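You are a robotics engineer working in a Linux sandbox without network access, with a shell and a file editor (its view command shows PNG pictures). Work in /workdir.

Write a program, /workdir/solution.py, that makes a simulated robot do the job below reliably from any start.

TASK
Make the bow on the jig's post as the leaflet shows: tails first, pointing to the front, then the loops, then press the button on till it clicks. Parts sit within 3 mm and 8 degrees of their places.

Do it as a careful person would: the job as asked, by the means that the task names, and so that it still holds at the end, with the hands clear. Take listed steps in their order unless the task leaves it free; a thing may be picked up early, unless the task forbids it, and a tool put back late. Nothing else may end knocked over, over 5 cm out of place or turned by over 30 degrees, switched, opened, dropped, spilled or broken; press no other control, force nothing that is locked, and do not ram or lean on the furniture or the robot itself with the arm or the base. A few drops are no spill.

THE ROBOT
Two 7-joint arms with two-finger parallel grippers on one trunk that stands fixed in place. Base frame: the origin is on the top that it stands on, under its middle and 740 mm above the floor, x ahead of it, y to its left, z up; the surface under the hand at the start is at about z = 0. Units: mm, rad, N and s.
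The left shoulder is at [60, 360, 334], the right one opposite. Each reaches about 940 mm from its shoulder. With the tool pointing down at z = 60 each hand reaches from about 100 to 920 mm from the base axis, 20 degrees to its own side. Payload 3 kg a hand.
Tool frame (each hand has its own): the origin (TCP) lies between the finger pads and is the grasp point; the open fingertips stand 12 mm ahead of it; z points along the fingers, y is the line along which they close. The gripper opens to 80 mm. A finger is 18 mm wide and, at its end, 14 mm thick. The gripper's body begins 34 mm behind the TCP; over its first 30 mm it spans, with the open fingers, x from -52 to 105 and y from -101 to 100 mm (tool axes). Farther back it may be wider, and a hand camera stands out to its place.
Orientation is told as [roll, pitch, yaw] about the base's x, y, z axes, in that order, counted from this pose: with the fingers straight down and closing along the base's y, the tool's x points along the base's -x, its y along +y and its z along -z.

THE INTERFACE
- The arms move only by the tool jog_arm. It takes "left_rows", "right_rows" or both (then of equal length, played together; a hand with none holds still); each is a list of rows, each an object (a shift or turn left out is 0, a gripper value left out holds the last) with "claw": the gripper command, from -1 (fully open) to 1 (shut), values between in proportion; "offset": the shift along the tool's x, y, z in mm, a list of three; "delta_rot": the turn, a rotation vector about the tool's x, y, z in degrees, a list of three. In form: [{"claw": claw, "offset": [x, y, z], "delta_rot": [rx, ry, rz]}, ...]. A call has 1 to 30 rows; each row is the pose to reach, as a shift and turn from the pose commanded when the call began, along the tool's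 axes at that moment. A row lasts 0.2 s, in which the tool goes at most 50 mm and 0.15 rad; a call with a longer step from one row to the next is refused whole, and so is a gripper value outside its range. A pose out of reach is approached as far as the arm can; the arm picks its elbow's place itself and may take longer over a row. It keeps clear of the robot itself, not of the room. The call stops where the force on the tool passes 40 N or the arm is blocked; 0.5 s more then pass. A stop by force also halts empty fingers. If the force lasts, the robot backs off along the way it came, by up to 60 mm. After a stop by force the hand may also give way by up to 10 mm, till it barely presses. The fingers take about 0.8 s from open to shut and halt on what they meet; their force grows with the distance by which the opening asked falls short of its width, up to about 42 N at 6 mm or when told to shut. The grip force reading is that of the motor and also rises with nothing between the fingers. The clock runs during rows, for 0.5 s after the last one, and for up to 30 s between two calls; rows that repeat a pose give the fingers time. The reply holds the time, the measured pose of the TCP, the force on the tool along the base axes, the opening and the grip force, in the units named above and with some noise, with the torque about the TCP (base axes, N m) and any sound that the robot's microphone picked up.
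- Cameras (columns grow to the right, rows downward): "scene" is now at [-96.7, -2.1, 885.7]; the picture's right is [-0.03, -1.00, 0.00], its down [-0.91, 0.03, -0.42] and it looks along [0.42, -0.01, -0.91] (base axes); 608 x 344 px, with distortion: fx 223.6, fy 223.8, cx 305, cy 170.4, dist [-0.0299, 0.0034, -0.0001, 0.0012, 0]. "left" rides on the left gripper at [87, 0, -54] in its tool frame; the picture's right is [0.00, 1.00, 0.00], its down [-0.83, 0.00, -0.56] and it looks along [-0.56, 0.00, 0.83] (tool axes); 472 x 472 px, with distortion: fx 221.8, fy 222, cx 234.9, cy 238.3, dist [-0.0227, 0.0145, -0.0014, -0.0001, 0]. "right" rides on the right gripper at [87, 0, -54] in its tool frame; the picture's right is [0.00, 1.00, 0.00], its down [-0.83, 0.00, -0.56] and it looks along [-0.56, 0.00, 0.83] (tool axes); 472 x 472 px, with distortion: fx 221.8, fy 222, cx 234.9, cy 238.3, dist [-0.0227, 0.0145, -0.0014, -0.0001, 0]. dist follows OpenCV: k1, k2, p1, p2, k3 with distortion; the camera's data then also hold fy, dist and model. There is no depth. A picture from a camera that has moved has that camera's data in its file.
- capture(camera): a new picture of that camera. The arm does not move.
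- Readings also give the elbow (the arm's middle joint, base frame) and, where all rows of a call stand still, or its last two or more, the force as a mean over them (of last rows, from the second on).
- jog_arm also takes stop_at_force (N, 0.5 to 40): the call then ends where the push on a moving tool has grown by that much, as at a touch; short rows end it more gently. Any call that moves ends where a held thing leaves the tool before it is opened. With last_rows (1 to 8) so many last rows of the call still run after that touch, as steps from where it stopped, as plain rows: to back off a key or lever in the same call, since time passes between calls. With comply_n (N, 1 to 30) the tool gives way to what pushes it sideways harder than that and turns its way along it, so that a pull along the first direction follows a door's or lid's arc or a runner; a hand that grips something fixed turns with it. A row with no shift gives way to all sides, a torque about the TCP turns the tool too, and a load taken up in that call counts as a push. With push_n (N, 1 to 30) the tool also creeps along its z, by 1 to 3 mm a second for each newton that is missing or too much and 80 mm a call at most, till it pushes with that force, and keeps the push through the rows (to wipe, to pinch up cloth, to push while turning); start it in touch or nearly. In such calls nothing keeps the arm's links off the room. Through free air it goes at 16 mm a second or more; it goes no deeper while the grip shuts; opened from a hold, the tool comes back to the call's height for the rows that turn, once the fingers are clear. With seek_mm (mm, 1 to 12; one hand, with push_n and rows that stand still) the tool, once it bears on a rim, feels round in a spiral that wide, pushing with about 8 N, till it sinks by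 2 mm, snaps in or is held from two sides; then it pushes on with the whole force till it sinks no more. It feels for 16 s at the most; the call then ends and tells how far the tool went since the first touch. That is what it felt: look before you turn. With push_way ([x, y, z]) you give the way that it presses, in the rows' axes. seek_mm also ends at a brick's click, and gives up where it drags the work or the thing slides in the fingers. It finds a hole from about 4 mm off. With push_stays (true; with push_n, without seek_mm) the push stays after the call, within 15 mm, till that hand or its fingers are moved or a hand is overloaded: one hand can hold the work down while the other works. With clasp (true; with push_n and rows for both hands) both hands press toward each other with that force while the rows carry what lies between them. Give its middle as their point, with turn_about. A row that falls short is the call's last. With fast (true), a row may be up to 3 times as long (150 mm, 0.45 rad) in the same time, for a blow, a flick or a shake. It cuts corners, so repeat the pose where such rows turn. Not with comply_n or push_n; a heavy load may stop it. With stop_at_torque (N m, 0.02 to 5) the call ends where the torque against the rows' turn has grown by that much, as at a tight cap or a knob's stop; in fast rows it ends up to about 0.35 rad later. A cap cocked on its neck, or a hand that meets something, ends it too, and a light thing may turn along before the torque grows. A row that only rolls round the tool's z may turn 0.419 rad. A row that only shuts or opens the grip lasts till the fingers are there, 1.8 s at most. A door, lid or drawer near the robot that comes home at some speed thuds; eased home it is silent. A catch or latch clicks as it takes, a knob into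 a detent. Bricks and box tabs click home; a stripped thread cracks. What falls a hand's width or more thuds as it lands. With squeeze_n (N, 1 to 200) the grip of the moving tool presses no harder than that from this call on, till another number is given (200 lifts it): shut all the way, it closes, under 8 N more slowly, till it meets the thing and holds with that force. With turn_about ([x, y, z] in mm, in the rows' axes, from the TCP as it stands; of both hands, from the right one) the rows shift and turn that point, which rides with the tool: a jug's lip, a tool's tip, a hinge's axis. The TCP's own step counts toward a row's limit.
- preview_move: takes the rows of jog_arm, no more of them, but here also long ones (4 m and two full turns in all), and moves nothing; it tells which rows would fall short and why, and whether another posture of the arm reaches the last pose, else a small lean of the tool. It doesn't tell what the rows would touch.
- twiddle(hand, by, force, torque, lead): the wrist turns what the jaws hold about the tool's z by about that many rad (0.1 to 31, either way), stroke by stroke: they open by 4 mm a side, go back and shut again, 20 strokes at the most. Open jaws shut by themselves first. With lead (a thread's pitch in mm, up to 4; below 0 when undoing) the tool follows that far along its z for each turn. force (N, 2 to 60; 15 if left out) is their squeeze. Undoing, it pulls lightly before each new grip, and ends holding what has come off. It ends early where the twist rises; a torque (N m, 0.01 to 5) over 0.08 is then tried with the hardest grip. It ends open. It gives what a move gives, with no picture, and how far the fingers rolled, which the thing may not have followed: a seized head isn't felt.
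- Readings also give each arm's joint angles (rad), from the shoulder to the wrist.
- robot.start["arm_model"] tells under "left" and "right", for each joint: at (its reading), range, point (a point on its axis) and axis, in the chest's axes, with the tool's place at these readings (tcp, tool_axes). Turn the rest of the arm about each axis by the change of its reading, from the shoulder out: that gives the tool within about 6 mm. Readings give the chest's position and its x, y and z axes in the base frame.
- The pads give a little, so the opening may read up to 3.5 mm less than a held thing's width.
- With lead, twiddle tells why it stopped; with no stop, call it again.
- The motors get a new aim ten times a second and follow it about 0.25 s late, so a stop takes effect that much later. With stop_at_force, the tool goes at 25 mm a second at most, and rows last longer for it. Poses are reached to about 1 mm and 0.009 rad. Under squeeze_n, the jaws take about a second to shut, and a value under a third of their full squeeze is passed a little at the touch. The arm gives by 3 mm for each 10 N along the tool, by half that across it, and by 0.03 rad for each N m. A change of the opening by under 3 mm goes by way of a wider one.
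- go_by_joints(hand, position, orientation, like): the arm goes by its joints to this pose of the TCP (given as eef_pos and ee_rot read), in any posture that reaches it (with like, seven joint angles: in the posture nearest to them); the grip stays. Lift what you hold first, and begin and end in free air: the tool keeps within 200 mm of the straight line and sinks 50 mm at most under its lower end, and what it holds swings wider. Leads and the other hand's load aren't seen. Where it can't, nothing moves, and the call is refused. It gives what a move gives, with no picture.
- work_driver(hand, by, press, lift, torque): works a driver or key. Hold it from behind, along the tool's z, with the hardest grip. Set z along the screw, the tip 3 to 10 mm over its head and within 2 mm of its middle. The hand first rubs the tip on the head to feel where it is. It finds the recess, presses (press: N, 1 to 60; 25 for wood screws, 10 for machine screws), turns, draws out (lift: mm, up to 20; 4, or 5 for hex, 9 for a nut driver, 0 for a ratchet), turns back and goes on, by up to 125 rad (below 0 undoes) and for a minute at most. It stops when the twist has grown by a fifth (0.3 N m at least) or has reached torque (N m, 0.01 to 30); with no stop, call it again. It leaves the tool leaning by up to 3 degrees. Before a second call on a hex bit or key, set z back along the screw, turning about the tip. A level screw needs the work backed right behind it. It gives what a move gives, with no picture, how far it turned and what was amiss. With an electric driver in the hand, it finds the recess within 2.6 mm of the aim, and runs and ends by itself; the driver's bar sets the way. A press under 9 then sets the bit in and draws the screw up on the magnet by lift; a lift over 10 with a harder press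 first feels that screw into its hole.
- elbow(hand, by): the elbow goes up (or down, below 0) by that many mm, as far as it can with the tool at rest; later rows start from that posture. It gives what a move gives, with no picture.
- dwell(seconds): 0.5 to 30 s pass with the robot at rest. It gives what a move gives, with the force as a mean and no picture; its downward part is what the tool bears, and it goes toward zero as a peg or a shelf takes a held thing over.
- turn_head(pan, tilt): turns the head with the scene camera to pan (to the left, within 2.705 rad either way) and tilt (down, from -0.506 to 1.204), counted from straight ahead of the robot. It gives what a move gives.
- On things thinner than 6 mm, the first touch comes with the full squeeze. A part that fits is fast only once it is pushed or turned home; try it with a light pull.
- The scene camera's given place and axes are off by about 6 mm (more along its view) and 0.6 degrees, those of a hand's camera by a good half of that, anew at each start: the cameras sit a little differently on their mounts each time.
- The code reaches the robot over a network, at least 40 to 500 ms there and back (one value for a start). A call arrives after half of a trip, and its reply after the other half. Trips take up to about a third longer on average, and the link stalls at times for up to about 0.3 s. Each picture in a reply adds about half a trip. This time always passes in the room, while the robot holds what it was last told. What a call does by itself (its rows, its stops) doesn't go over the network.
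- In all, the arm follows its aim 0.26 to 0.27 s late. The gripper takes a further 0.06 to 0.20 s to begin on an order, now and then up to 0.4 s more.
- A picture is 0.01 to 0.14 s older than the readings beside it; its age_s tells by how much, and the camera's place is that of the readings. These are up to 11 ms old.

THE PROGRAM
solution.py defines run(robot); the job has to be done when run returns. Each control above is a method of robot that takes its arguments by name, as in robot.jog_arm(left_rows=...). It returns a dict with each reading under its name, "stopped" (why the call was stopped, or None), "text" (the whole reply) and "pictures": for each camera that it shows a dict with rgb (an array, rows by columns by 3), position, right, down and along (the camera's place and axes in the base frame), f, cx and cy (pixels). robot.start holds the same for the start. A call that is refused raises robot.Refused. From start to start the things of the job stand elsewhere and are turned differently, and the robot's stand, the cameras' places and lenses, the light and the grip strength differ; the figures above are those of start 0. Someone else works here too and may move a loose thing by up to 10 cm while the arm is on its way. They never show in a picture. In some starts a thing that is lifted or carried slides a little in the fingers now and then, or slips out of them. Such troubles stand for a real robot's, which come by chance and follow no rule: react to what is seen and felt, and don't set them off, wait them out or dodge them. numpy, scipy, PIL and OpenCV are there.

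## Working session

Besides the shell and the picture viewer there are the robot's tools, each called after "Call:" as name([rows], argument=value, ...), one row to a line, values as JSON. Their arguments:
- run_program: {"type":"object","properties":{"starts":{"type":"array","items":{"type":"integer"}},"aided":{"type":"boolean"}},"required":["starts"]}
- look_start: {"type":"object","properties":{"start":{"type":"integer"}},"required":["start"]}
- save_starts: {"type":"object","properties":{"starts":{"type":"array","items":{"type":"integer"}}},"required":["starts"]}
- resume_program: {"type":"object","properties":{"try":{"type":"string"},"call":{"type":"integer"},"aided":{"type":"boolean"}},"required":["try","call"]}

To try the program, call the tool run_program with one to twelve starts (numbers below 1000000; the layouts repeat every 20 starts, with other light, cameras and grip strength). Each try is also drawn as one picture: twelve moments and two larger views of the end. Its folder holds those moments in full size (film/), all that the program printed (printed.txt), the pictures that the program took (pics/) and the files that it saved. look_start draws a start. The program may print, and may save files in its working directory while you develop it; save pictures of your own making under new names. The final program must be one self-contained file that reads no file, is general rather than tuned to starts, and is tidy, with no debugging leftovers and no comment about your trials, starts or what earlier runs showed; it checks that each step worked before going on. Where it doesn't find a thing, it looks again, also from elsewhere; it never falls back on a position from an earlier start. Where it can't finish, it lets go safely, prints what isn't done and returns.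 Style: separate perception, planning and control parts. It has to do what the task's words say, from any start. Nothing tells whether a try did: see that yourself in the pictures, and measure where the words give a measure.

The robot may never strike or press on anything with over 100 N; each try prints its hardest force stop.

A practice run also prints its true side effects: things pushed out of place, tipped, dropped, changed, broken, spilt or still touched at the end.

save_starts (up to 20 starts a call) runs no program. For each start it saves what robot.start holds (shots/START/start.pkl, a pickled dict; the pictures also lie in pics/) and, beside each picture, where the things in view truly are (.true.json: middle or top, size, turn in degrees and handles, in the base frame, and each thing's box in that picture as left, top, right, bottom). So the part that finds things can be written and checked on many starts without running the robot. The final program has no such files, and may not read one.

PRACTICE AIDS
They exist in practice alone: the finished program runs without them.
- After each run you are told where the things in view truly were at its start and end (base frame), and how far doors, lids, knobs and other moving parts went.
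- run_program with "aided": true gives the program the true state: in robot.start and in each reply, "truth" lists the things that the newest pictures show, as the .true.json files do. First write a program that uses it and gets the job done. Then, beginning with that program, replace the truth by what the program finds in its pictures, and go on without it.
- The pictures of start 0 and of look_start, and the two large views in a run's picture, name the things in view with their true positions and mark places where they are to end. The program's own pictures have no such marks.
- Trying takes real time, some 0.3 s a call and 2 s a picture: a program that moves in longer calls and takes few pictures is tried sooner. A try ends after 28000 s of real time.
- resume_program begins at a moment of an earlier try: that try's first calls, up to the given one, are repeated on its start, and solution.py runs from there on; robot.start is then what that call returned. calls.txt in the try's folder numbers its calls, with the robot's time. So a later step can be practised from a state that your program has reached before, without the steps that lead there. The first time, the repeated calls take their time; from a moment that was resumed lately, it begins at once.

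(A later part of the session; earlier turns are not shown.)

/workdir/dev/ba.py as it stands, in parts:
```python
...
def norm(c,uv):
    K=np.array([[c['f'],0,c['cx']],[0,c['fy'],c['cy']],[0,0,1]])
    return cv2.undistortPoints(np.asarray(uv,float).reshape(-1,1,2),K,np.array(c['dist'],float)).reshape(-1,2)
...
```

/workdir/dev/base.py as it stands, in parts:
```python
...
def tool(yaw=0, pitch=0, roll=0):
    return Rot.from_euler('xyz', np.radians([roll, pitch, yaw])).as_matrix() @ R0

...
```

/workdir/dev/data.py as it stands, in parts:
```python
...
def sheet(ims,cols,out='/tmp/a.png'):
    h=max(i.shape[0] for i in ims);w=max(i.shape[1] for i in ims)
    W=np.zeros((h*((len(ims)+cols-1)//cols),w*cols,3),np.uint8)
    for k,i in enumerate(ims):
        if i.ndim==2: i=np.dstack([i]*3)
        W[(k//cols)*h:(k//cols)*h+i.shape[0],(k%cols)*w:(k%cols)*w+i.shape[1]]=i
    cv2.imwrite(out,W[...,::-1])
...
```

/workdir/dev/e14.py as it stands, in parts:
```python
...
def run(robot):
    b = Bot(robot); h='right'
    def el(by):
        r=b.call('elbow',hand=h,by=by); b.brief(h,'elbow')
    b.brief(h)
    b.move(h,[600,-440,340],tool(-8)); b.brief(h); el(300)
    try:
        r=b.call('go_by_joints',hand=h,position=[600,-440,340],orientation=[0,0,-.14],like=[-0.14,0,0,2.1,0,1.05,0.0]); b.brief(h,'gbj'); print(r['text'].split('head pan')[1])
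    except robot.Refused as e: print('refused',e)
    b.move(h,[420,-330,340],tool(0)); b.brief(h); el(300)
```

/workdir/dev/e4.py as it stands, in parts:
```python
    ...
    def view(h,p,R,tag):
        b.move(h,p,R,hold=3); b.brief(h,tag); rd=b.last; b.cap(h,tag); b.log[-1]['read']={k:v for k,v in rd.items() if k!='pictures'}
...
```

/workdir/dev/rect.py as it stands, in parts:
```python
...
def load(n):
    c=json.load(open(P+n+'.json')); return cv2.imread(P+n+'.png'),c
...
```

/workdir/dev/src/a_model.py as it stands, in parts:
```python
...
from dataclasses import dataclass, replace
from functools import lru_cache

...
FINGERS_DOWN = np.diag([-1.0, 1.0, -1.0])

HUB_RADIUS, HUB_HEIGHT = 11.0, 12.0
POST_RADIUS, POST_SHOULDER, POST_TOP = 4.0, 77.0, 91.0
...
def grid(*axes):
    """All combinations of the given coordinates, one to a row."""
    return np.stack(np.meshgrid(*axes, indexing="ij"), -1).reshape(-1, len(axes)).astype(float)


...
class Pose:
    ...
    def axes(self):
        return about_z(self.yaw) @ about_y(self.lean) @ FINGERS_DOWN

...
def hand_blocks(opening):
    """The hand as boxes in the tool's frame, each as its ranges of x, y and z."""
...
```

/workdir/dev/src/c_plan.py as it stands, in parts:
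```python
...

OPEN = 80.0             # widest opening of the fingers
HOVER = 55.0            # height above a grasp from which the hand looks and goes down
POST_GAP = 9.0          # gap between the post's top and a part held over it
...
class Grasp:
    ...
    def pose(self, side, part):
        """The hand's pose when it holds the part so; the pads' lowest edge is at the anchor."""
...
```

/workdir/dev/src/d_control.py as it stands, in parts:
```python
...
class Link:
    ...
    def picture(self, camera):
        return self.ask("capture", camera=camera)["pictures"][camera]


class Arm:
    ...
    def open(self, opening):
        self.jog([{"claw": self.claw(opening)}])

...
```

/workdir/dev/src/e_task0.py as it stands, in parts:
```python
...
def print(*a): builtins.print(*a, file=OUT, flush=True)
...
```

```bash
cd /workdir; cat > dev/src/b_perception.py <<'EOF'
# ======================================================================================
# Perception
# ======================================================================================

CAMERA_MOUNT = np.array([86.6, 0.0, -53.6])


def climb(score, start, steps, halvings=5):
    """Walk uphill along each parameter, with ever shorter steps; returns the top and its score."""
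    best, moves = np.array(start, float), np.vstack([np.diag(steps), -np.diag(steps)]).astype(float)
    height = score(best)
    for _ in range(halvings):
        for _ in range(12):
            before = height
            for move in moves:
                trial = score(best + move)
                if trial > height:
                    best, height = best + move, trial
            if height == before:
                break
        moves /= 2
    return best, height


def blurred(image, sigma):
    return cv2.GaussianBlur(image, (0, 0), sigma)


def sample(image, pixels):
    """The image's values at those pixels; zero outside of it."""
    flat = np.nan_to_num(pixels).reshape(-1, 2).astype(np.float32)
    padded = np.vstack([flat, np.zeros((-len(flat) % 256, 2), np.float32)]).reshape(-1, 256, 2)
    values = cv2.remap(image, padded, None, cv2.INTER_LINEAR, borderMode=cv2.BORDER_CONSTANT, borderValue=0)
    return values.reshape(-1, *image.shape[2:])[:len(flat)].reshape(*pixels.shape[:-1], *image.shape[2:])


def fill_hull(canvas, pixels, value=1.0):
    hull = cv2.convexHull(np.round(np.clip(pixels, -2000, 2000) * 16).astype(np.int32))
    cv2.fillConvexPoly(canvas, hull, value, cv2.LINE_8, 4)


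class View:
    """A picture with the camera that took it; a hand's camera is placed from the hand's pose."""

    def __init__(self, picture, tcp=None, tool=None, mount=CAMERA_MOUNT, opening=OPEN):
        self.picture, self.tcp, self.tool, self.opening = picture, tcp, tool, opening
        self.axes = Rotation.from_matrix(np.column_stack([picture[name] for name in ("right", "down", "along")])).as_matrix()
        self.position = np.array(picture["position"], float) if tcp is None else tcp + tool @ mount
        self.rgb = np.asarray(picture["rgb"], np.float32) + 4

    def project(self, points):
        local, lens = (points - self.position) @ self.axes, self.picture
        depth = np.maximum(local[..., 2], 1e-3)
        x, y = np.clip(local[..., 0] / depth, -2, 2), np.clip(local[..., 1] / depth, -2, 2)
        k1, k2, p1, p2, k3 = lens["dist"]
        r2 = x * x + y * y
        radial = 1 + r2 * (k1 + r2 * (k2 + r2 * k3))
        return np.stack([lens["f"] * (x * radial + 2 * p1 * x * y + p2 * (r2 + 2 * x * x)) + lens["cx"],
                         lens["fy"] * (y * radial + p1 * (r2 + 2 * y * y) + 2 * p2 * x * y) + lens["cy"]], -1)

    def at(self, image, points):
        return sample(image, self.project(points))

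    def mask(self, *solids, margin=0):
        """The pixels covered by these convex solids, each given by its corners."""
        canvas = np.zeros(self.rgb.shape[:2], np.float32)
        for solid in solids:
            fill_hull(canvas, self.project(solid))
        return cv2.dilate(canvas, np.ones((2 * margin + 1, 2 * margin + 1))) if margin else canvas

    @cached_property
    def brightness(self):
        return np.log(self.rgb.mean(2))

    @cached_property
    def chroma(self):
        """Red and blue against green, as logarithms: much the same in light and in shade."""
        logs = np.log(blurred(self.rgb, 0.7))
        return np.dstack([logs[..., 0] - logs[..., 1], logs[..., 2] - logs[..., 1]])

    @cached_property
    def open_sight(self):
        """1 where the camera's own hand is not in the way."""
        blocks = [] if self.tcp is None else [block for block in hand_blocks(self.opening) if block[2][1] > -43]
        return 1 - self.mask(*(grid(*block) @ self.tool.T + self.tcp for block in blocks), margin=3)


def edge_contrast(view, image, edges, gap):
    """Mean rise of the image across the edges, from their right to their left as the camera sees them."""
    pixels = view.project(edges)
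    along = np.gradient(pixels, axis=-2)
    across = gap * along[..., ::-1] * (1, -1) / np.linalg.norm(along, axis=-1, keepdims=True)
    return sample(image, pixels + across) - sample(image, pixels - across)
EOF
python - <<'EOF'
s=open('/workdir/dev/src/a_model.py').read()
s=s.replace("from functools import lru_cache","from functools import cached_property, lru_cache")
s=s.replace("HUB_RADIUS, HUB_HEIGHT = 11.0, 12.0","OPEN = 80.0             # widest opening of the fingers\nHUB_RADIUS, HUB_HEIGHT = 11.0, 12.0")
open('/workdir/dev/src/a_model.py','w').write(s)
s=open('/workdir/dev/src/c_plan.py').read()
s=s.replace("OPEN = 80.0             # widest opening of the fingers\n","")
open('/workdir/dev/src/c_plan.py','w').write(s)
EOF
cat >> dev/data.py <<'EOF'
def tool_of(e): return Rotation.from_euler('xyz',e['read'][e['cam']+'_ee_rot']).as_matrix()@FINGERS_DOWN
def view_of(e,mount=None):
    c=e['cam']
    if c=='scene': return View(e['pic'])
    return View(e['pic'],np.array(e['read'][c+'_eef_pos'],float),tool_of(e),CAMERA_MOUNT if mount is None else mount,e['read'][c+'_grip_width'])
def draw(im,uv,col=(0,255,255),sc=1,off=(0,0)):
    for p in uv.reshape(-1,2):
        if np.all(np.abs(p)<3000): cv2.circle(im,tuple(np.round(((p-off+.5)*sc-.5)*16).astype(int)),12,col,-1,cv2.LINE_AA,4)
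EOF
cat > /tmp/t.py <<'EOF'
exec(open('/workdir/dev/data.py').read())
M=pickle.load(open('/workdir/dev/mount0.pkl','rb'))
L=pickle.load(open('/workdir/runs/017_start0/log.pkl','rb'))
V=[]
for e in L:
    if e['cam']!='scene' and e['tag'] in('start','survey'):
        v=view_of(e);m=M[e['cam']];v.position=v.position+v.axes@m[:3];v.axes=v.axes@Rotation.from_rotvec(m[3:]).as_matrix();V.append(v)
        print(e['cam'],(v.position-v.tcp)@v.tool,v.opening)
def edges(p,op):
    hx,z0,z1,yi,yo=p;o=[]
    C=np.array([(hx,yi+1,z1),(hx,yo,z1),(hx,yo,z0),(-hx,yo,z0),(-hx,yi+1,z0)])+(0,op/2,0)
    for a,b in zip(C,C[1:]): o.append(a+np.linspace(.15,.85,8)[:,None]*(b-a))
    o=np.array(o);return np.vstack([o[:,::-1],o*(1,-1,1)])
def sc(p): return np.mean([edge_contrast(v,blurred(v.brightness,.8),edges(p,v.opening)@v.tool.T+v.tcp,1.2).mean() for v in V])
print(sc([8.75,-6,12,0,10]))
p,h=climb(sc,[8.75,-6,12,0,10],[.5,.5,.5,0,.5]);print(p,h)
ims=[]
for v in V:
    im=cv2.resize(v.picture['rgb'][290:400,70:405],None,fx=4,fy=4,interpolation=cv2.INTER_CUBIC);draw(im,v.project(edges(p,v.opening)@v.tool.T+v.tcp),sc=4,off=(70,290));ims.append(im)
    print(edge_contrast(v,blurred(v.brightness,.8),edges(p,v.opening)@v.tool.T+v.tcp,1.2).mean(1))
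sheet(ims[2:],1)
EOF
python /tmp/t.py
```

```text
right [ 86.92   0.15 -57.29] 80.0
left [ 80.36   1.2  -43.78] 79.9
left [ 80.37   1.2  -43.78] 79.9
right [ 86.92   0.16 -57.29] 80.0
-0.12278359
[11.38 -6.72 10.81  0.   10.5 ] -0.006297618
[-0.   -0.03 -0.03  0.02 -0.05  0.02 -0.03 -0.  ]
[ 0.   -0.   -0.02  0.02 -0.02 -0.03 -0.02 -0.  ]
[ 0.03  0.   -0.03 -0.01  0.    0.01 -0.01  0.  ]
[-0.01  0.02 -0.02 -0.   -0.03  0.01 -0.03  0.05]
```

View /tmp/a.png

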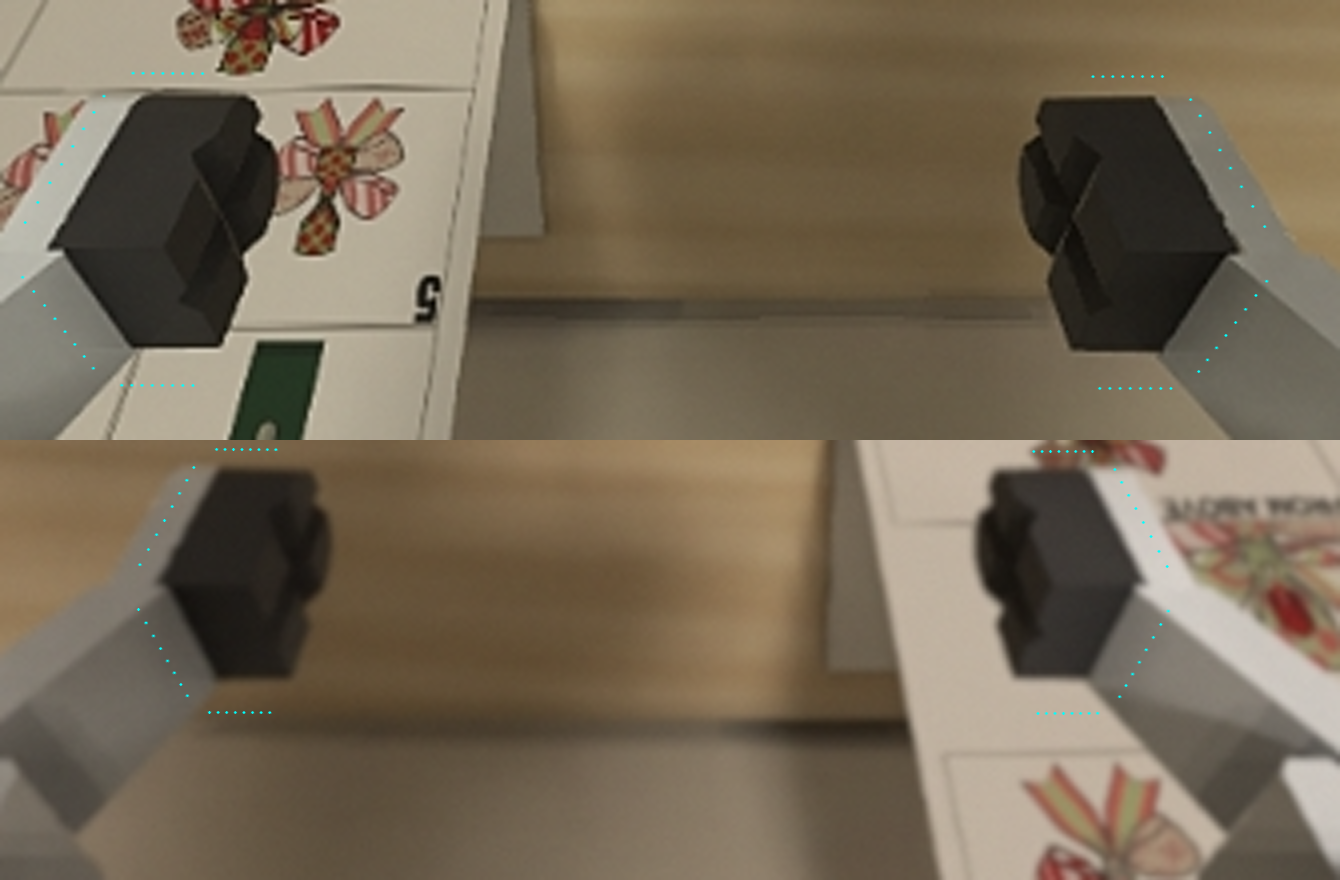

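```bash
cd /workdir; python - <<'EOF'
s=open('/tmp/t.py').read()
s=s.replace("np.vstack([o[:,::-1],o*(1,-1,1)])","np.vstack([o,(o*(1,-1,1))[:,::-1]])")
s=s.replace("(hx,yi+1,z1),(hx,yo,z1),(hx,yo,z0),(-hx,yo,z0),(-hx,yi+1,z0)","(hx,1,z1),(hx,yi,z1),(hx,yo,z0),(-hx2,yo2,z0),(-hx2,1,z0)").replace("hx,z0,z1,yi,yo=p","hx,z0,z1,yi,yo,hx2,yo2=p")
s=s.replace("print(sc([8.75,-6,12,0,10]))\np,h=climb(sc,[8.75,-6,12,0,10],[.5,.5,.5,0,.5])","from scipy.optimize import minimize\np=np.array([8.75,-6,12,8,8.5,8.75,8]);p,h=climb(sc,p,[0,.5,.5,.5,.5,.5,.5]);print(p,h);p=minimize(lambda p:-sc(p),p,method='Nelder-Mead',options=dict(xatol=.01,fatol=1e-5)).x;h=sc(p)")
open('/tmp/t.py','w').write(s)
EOF
python /tmp/t.py
```

```text
right [ 86.92   0.15 -57.29] 80.0
left [ 80.36   1.2  -43.78] 79.9
left [ 80.37   1.2  -43.78] 79.9
right [ 86.92   0.16 -57.29] 80.0
[ 8.75 -4.94 10.34  9.56  8.59  7.94  7.53] 0.79626966
[ 9.97 -4.68  9.41  8.35  8.34  8.53  8.35] 0.83198506
[0.91 0.78 0.54 0.68 0.45 0.74 0.77 0.7 ]
[1.04 1.01 0.95 1.07 0.86 1.01 1.04 1.41]
[0.89 1.02 1.   0.98 0.73 1.09 0.95 1.12]
[0.42 0.8  0.42 0.63 0.55 0.72 0.77 0.58]
```

View /tmp/a.png

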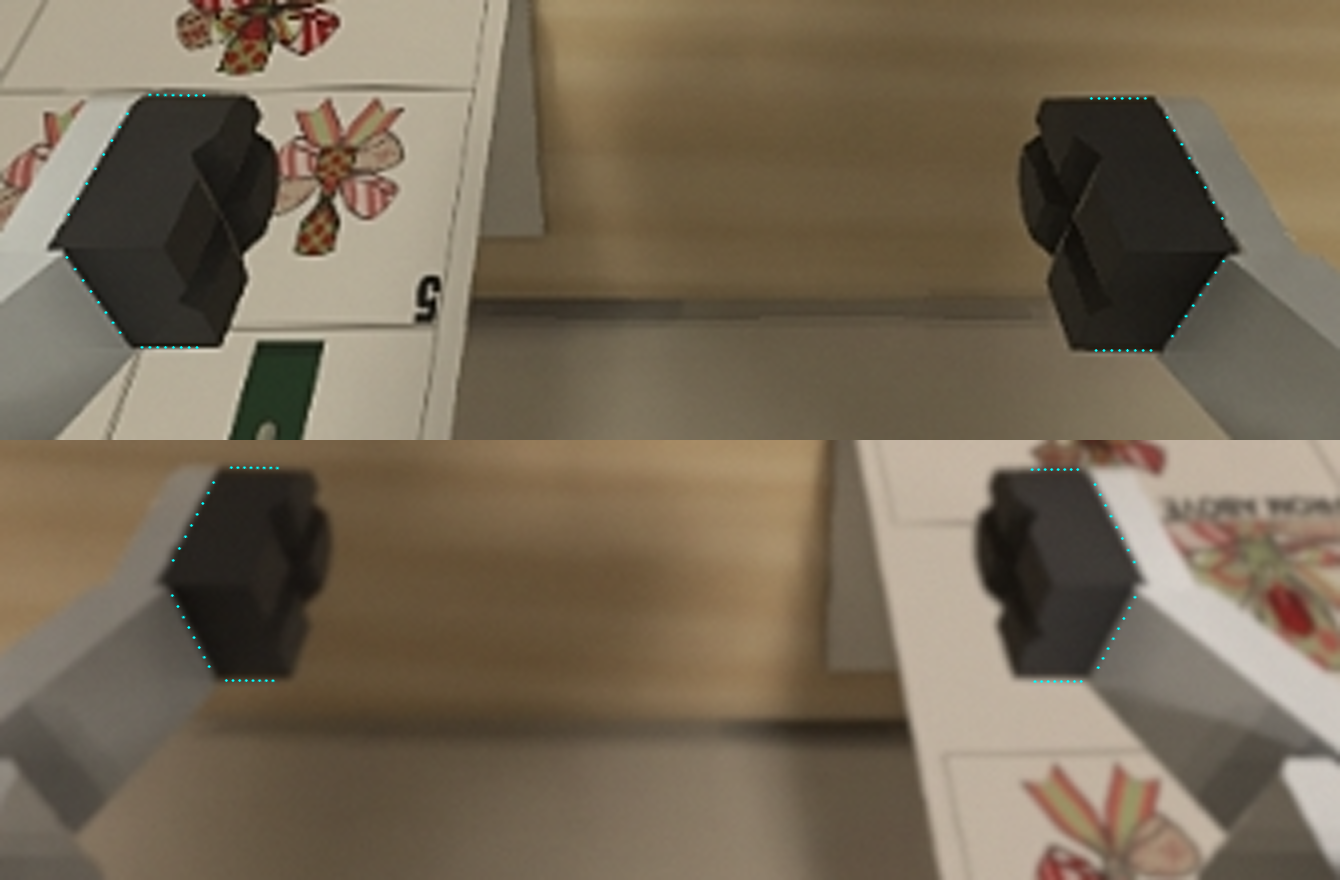

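```bash
cd /workdir/dev/src; wc -l *; cat a_model.py b_perception.py
```

```text
  271 a_model.py
   93 b_perception.py
  360 c_plan.py
  137 d_control.py
  163 e_task0.py
 1024 total
"""Make the layered bow: stack its ribbon parts on the jig's post and press the button on.

The file has five parts: models of the things and the hand, perception, planning, control,
and the task that ties them together. Lengths are in mm and angles in degrees; a heading is
counted from the base's x towards its y.
"""
import heapq
import itertools
import math
from dataclasses import dataclass, replace
from functools import cached_property, lru_cache

import cv2
import numpy as np
from scipy.optimize import least_squares, minimize
from scipy.spatial.transform import Rotation

# ======================================================================================
# Models
# ======================================================================================

SIDES = {"left": 1, "right": -1}
SHOULDERS = {"left": np.array([60.0, 360.0, 334.0]), "right": np.array([60.0, -360.0, 334.0])}
FINGERS_DOWN = np.diag([-1.0, 1.0, -1.0])

OPEN = 80.0             # widest opening of the fingers
HUB_RADIUS, HUB_HEIGHT = 11.0, 12.0
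POST_RADIUS, POST_SHOULDER, POST_TOP = 4.0, 77.0, 91.0


def wrap(angle, period=360.0):
    """The equivalent angle nearest to zero."""
    return (angle + period / 2) % period - period / 2


def heading_of(vector):
    return math.degrees(math.atan2(vector[1], vector[0]))


def about_z(angle):
    c, s = math.cos(math.radians(angle)), math.sin(math.radians(angle))
    return np.array([[c, -s, 0.0], [s, c, 0.0], [0.0, 0.0, 1.0]])


def about_y(angle):
    c, s = math.cos(math.radians(angle)), math.sin(math.radians(angle))
    return np.array([[c, 0.0, s], [0.0, 1.0, 0.0], [-s, 0.0, c]])


def unit(vector):
    return vector / np.linalg.norm(vector)


def at_height(point, z):
    return np.array([point[0], point[1], z], float)


def grid(*axes):
    """All combinations of the given coordinates, one to a row."""
    return np.stack(np.meshgrid(*axes, indexing="ij"), -1).reshape(-1, len(axes)).astype(float)


def span(low, high, step):
    """Evenly spread values from low to high, at most a step apart."""
    return np.linspace(low, high, max(2, math.ceil(abs(high - low) / step) + 1))


def flat_distance(points, centre):
    return np.hypot(points[..., 0] - centre[0], points[..., 1] - centre[1])


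@dataclass(frozen=True)
class Kind:
    """One part of the kit: its shape, and its place in the bow as the leaflet shows it."""

    name: str
    heading: float      # in the finished bow
    seat: float         # height of its underside in the finished bow
    bands: tuple        # directions in which ribbon leaves the hub, from the part's heading
    reach: float        # length of a band from the hub's axis
    half_width: float
    knee: float         # distance at which a band has its full width
    crest: float        # distance at which a band has its full height
    height: float

    @property
    def period(self):
        """The turn after which the part looks the same."""
        return 180.0 if self.bands == (0, 180) else 360.0

    def band_half_width(self, along):
        return np.interp(along, [HUB_RADIUS, self.knee], [4.5, self.half_width])

    def band_top(self, along):
        return np.interp(along, [HUB_RADIUS, self.crest], [7.0, self.height])


TAILS = Kind("tails", 0, 19, (152, 208), 125, 25, 60, 40, 8)
SNOWFLAKE = Kind("snowflake loops", -60, 31, (0, 180), 100, 25, 56, 76, 30)
STRIPED = Kind("striped loops", 60, 43, (0, 180), 100, 25, 56, 76, 30)
DOTTED = Kind("dotted loops", 0, 55, (0, 180), 90, 25, 50, 68, 30)
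LIME = Kind("lime loops", 90, 67, (0, 180), 55, 19, 31, 39, 40)
BUTTON = Kind("button", 90, 79.5, (), 12.5, 12.5, 12.5, 12.5, 33)
RECIPE = (TAILS, SNOWFLAKE, STRIPED, DOTTED, LIME, BUTTON)


@dataclass(frozen=True, eq=False)
class Part:
    """An upright part; base is the middle of its hub's underside."""

    kind: Kind
    base: np.ndarray
    heading: float

    def to_world(self, local):
        return local @ about_z(self.heading).T + self.base

    def bands_top(self, points, margin):
        """Height of the ribbon under each point, the ribbon being widened by the margin."""
        kind, top = self.kind, np.full(points.shape[:-1], -np.inf)
        for band in kind.bands:
            local = (points - self.base) @ about_z(self.heading + band)
            along, across = local[..., 0], np.abs(local[..., 1])
            inside = ((along > HUB_RADIUS - 1) & (along < kind.reach + margin)
                      & (across < kind.band_half_width(along) + 1.1 * margin))
            top = np.where(inside, self.base[2] + kind.band_top(along + margin), top)
        return top

    def top(self, points, margin):
        hub_top = self.base[2] + (HUB_HEIGHT if self.kind.bands else self.kind.height)
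        on_hub = flat_distance(points, self.base) < HUB_RADIUS + 1.5 + margin
        return np.maximum(self.bands_top(points, margin), np.where(on_hub, hub_top, -np.inf))

    def underside(self):
        points = [grid([-9, 0, 9], [-9, 0, 9], [0])]
        for band in self.kind.bands:
            strip = grid(span(20, self.kind.reach, 10), span(-1, 1, 0.4), [0])
            strip[:, 1] *= self.kind.band_half_width(strip[:, 0])
            points.append(strip @ about_z(band).T)
        return self.to_world(np.vstack(points))


@dataclass(frozen=True, eq=False)
class Column:
    """An upright cylinder: the post, an arm's base or the head's mast."""

    centre: np.ndarray
    radius: float
    height: float

    def top(self, points, margin):
        inside = flat_distance(points, self.centre) < self.radius + margin
        return np.where(inside, self.height, -np.inf)


@dataclass(frozen=True, eq=False)
class Board:
    """The jig's board; the post stands a little behind its middle."""

    centre: np.ndarray
    heading: float
    HALF_DEPTH, HALF_WIDTH, HEIGHT, TAB, POST_OFFSET = 100.0, 120.0, 18.0, 20.0, 25.0

    def to_world(self, local):
        return local @ about_z(self.heading).T + self.centre

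    def top(self, points, margin):
        local = np.abs((points - self.centre) @ about_z(self.heading))
        half_width = self.HALF_WIDTH + np.where(local[..., 0] < 15 + margin, self.TAB, 0)
        inside = (local[..., 0] < self.HALF_DEPTH + margin) & (local[..., 1] < half_width + margin)
        return np.where(inside, self.HEIGHT, -np.inf)


@dataclass(frozen=True, eq=False)
class Leaflet:
    """The leaflet leans back from its foot, towards its heading."""

    foot: np.ndarray
    heading: float
    HALF_WIDTH, HEIGHT, DEPTH, RISE = 210.0, 265.0, 195.0, math.tan(math.radians(60))

    def to_world(self, local):
        return local @ about_z(self.heading).T + self.foot

    def top(self, points, margin):
        local = (points - self.foot) @ about_z(self.heading)
        back = local[..., 0] + margin
        inside = ((back > 0) & (back < self.DEPTH + 2 * margin)
                  & (np.abs(local[..., 1]) < self.HALF_WIDTH + margin))
        return np.where(inside, np.minimum(4 + back * self.RISE, self.HEIGHT), -np.inf)


@dataclass(frozen=True, eq=False)
class Pose:
    """A hand's pose. The hand's body leans towards the yaw, which is not wrapped."""

    tcp: np.ndarray
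    yaw: float
    lean: float

    @staticmethod
    def putting(tool_point, place, yaw, lean):
        """The pose in which a point given in the tool's frame lies at that place."""
        return Pose(place - Pose(place, yaw, lean).axes @ tool_point, yaw, lean)

    @property
    def axes(self):
        return about_z(self.yaw) @ about_y(self.lean) @ FINGERS_DOWN

    @property
    def wrist(self):
        return self.to_world(np.array([0.0, 0.0, -207.0]))

    def to_world(self, local):
        return local @ self.axes.T + self.tcp

    def to_tool(self, points):
        return (points - self.tcp) @ self.axes

    def shifted(self, x=0.0, y=0.0, z=0.0):
        return replace(self, tcp=self.tcp + (x, y, z))

    def towards(self, other, share):
        return Pose(self.tcp + share * (other.tcp - self.tcp),
                    self.yaw + share * (other.yaw - self.yaw),
                    self.lean + share * (other.lean - self.lean))


def hand_blocks(opening):
    """The hand as boxes in the tool's frame, each as its ranges of x, y and z."""
    blocks = [((-18, 18), (-96, 96), (-42, -34)), ((-22, 22), (-102, 102), (-62, -42)),
              ((-28, 28), (-102, 102), (-112, -62)), ((-52, -27), (-17, 17), (-83, -46)),
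              ((82, 108), (-20, 20), (-84, -50)), ((100, 113), (-20, 20), (-78, -62)),
              ((30, 82), (-10, 10), (-98, -72)), ((-28, 28), (-104, 104), (-160, -112)),
              ((-52, 52), (-52, 52), (-285, -112))]
    for side in (-1, 1):
        blocks += [((-9, 9), (side * opening / 2, side * (opening / 2 + 14)), (-6, 12)),
                   ((-10, 10), (side * (opening / 2 + 3), side * (opening / 2 + 21)), (-18, -6)),
                   ((-11, 11), (side * (opening / 2 + 10), side * (opening / 2 + 27)), (-34, -18))]
    return blocks


@lru_cache(maxsize=None)
def hand_points(opening, step):
    """Points on the hand's surface; they lie farther apart far from the fingers."""
    clouds = []
    for block in hand_blocks(opening):
        spacing = step * (0.6 if block[2][0] > -35 else 1 if block[2][1] > -60 else 2.5)
        cloud = grid(*(span(low, high, spacing) for low, high in block))
        clouds.append(cloud[((cloud == cloud.min(0)) | (cloud == cloud.max(0))).any(1)])
    return np.vstack(clouds)


class World:
    """What is known of the things on the table."""

    def __init__(self):
        self.board = self.leaflet = self.post = None
        self.loose = {}
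        self.stacked = {}

    def seated(self, kind, heading=None, lift=0.0):
        """A part of that kind in its place on the post, or so much above it."""
        heading = kind.heading if heading is None else heading
        return Part(kind, at_height(self.post.centre, kind.seat + lift), heading)

    def others(self, kind):
        parts = [*self.loose.values(), *self.stacked.values()]
        return [part for part in parts if part.kind is not kind]


# ======================================================================================
# Perception
# ======================================================================================

CAMERA_MOUNT = np.array([86.6, 0.0, -53.6])


def climb(score, start, steps, halvings=5):
    """Walk uphill along each parameter, with ever shorter steps; returns the top and its score."""
    best, moves = np.array(start, float), np.vstack([np.diag(steps), -np.diag(steps)]).astype(float)
    height = score(best)
    for _ in range(halvings):
        for _ in range(12):
            before = height
            for move in moves:
                trial = score(best + move)
                if trial > height:
                    best, height = best + move, trial
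            if height == before:
                break
        moves /= 2
    return best, height


def blurred(image, sigma):
    return cv2.GaussianBlur(image, (0, 0), sigma)


def sample(image, pixels):
    """The image's values at those pixels; zero outside of it."""
    flat = np.nan_to_num(pixels).reshape(-1, 2).astype(np.float32)
    padded = np.vstack([flat, np.zeros((-len(flat) % 256, 2), np.float32)]).reshape(-1, 256, 2)
    values = cv2.remap(image, padded, None, cv2.INTER_LINEAR, borderMode=cv2.BORDER_CONSTANT, borderValue=0)
    return values.reshape(-1, *image.shape[2:])[:len(flat)].reshape(*pixels.shape[:-1], *image.shape[2:])


def fill_hull(canvas, pixels, value=1.0):
    hull = cv2.convexHull(np.round(np.clip(pixels, -2000, 2000) * 16).astype(np.int32))
    cv2.fillConvexPoly(canvas, hull, value, cv2.LINE_8, 4)


class View:
    """A picture with the camera that took it; a hand's camera is placed from the hand's pose."""

    def __init__(self, picture, tcp=None, tool=None, mount=CAMERA_MOUNT, opening=OPEN):
        self.picture, self.tcp, self.tool, self.opening = picture, tcp, tool, opening
        self.axes = Rotation.from_matrix(np.column_stack([picture[name] for name in ("right", "down", "along")])).as_matrix()
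        self.position = np.array(picture["position"], float) if tcp is None else tcp + tool @ mount
        self.rgb = np.asarray(picture["rgb"], np.float32) + 4

    def project(self, points):
        local, lens = (points - self.position) @ self.axes, self.picture
        depth = np.maximum(local[..., 2], 1e-3)
        x, y = np.clip(local[..., 0] / depth, -2, 2), np.clip(local[..., 1] / depth, -2, 2)
        k1, k2, p1, p2, k3 = lens["dist"]
        r2 = x * x + y * y
        radial = 1 + r2 * (k1 + r2 * (k2 + r2 * k3))
        return np.stack([lens["f"] * (x * radial + 2 * p1 * x * y + p2 * (r2 + 2 * x * x)) + lens["cx"],
                         lens["fy"] * (y * radial + p1 * (r2 + 2 * y * y) + 2 * p2 * x * y) + lens["cy"]], -1)

    def at(self, image, points):
        return sample(image, self.project(points))

    def mask(self, *solids, margin=0):
        """The pixels covered by these convex solids, each given by its corners."""
        canvas = np.zeros(self.rgb.shape[:2], np.float32)
        for solid in solids:
            fill_hull(canvas, self.project(solid))
        return cv2.dilate(canvas, np.ones((2 * margin + 1, 2 * margin + 1))) if margin else canvas

    @cached_property
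    def brightness(self):
        return np.log(self.rgb.mean(2))

    @cached_property
    def chroma(self):
        """Red and blue against green, as logarithms: much the same in light and in shade."""
        logs = np.log(blurred(self.rgb, 0.7))
        return np.dstack([logs[..., 0] - logs[..., 1], logs[..., 2] - logs[..., 1]])

    @cached_property
    def open_sight(self):
        """1 where the camera's own hand is not in the way."""
        blocks = [] if self.tcp is None else [block for block in hand_blocks(self.opening) if block[2][1] > -43]
        return 1 - self.mask(*(grid(*block) @ self.tool.T + self.tcp for block in blocks), margin=3)


def edge_contrast(view, image, edges, gap):
    """Mean rise of the image across the edges, from their right to their left as the camera sees them."""
    pixels = view.project(edges)
    along = np.gradient(pixels, axis=-2)
    across = gap * along[..., ::-1] * (1, -1) / np.linalg.norm(along, axis=-1, keepdims=True)
    return sample(image, pixels + across) - sample(image, pixels - across)
```

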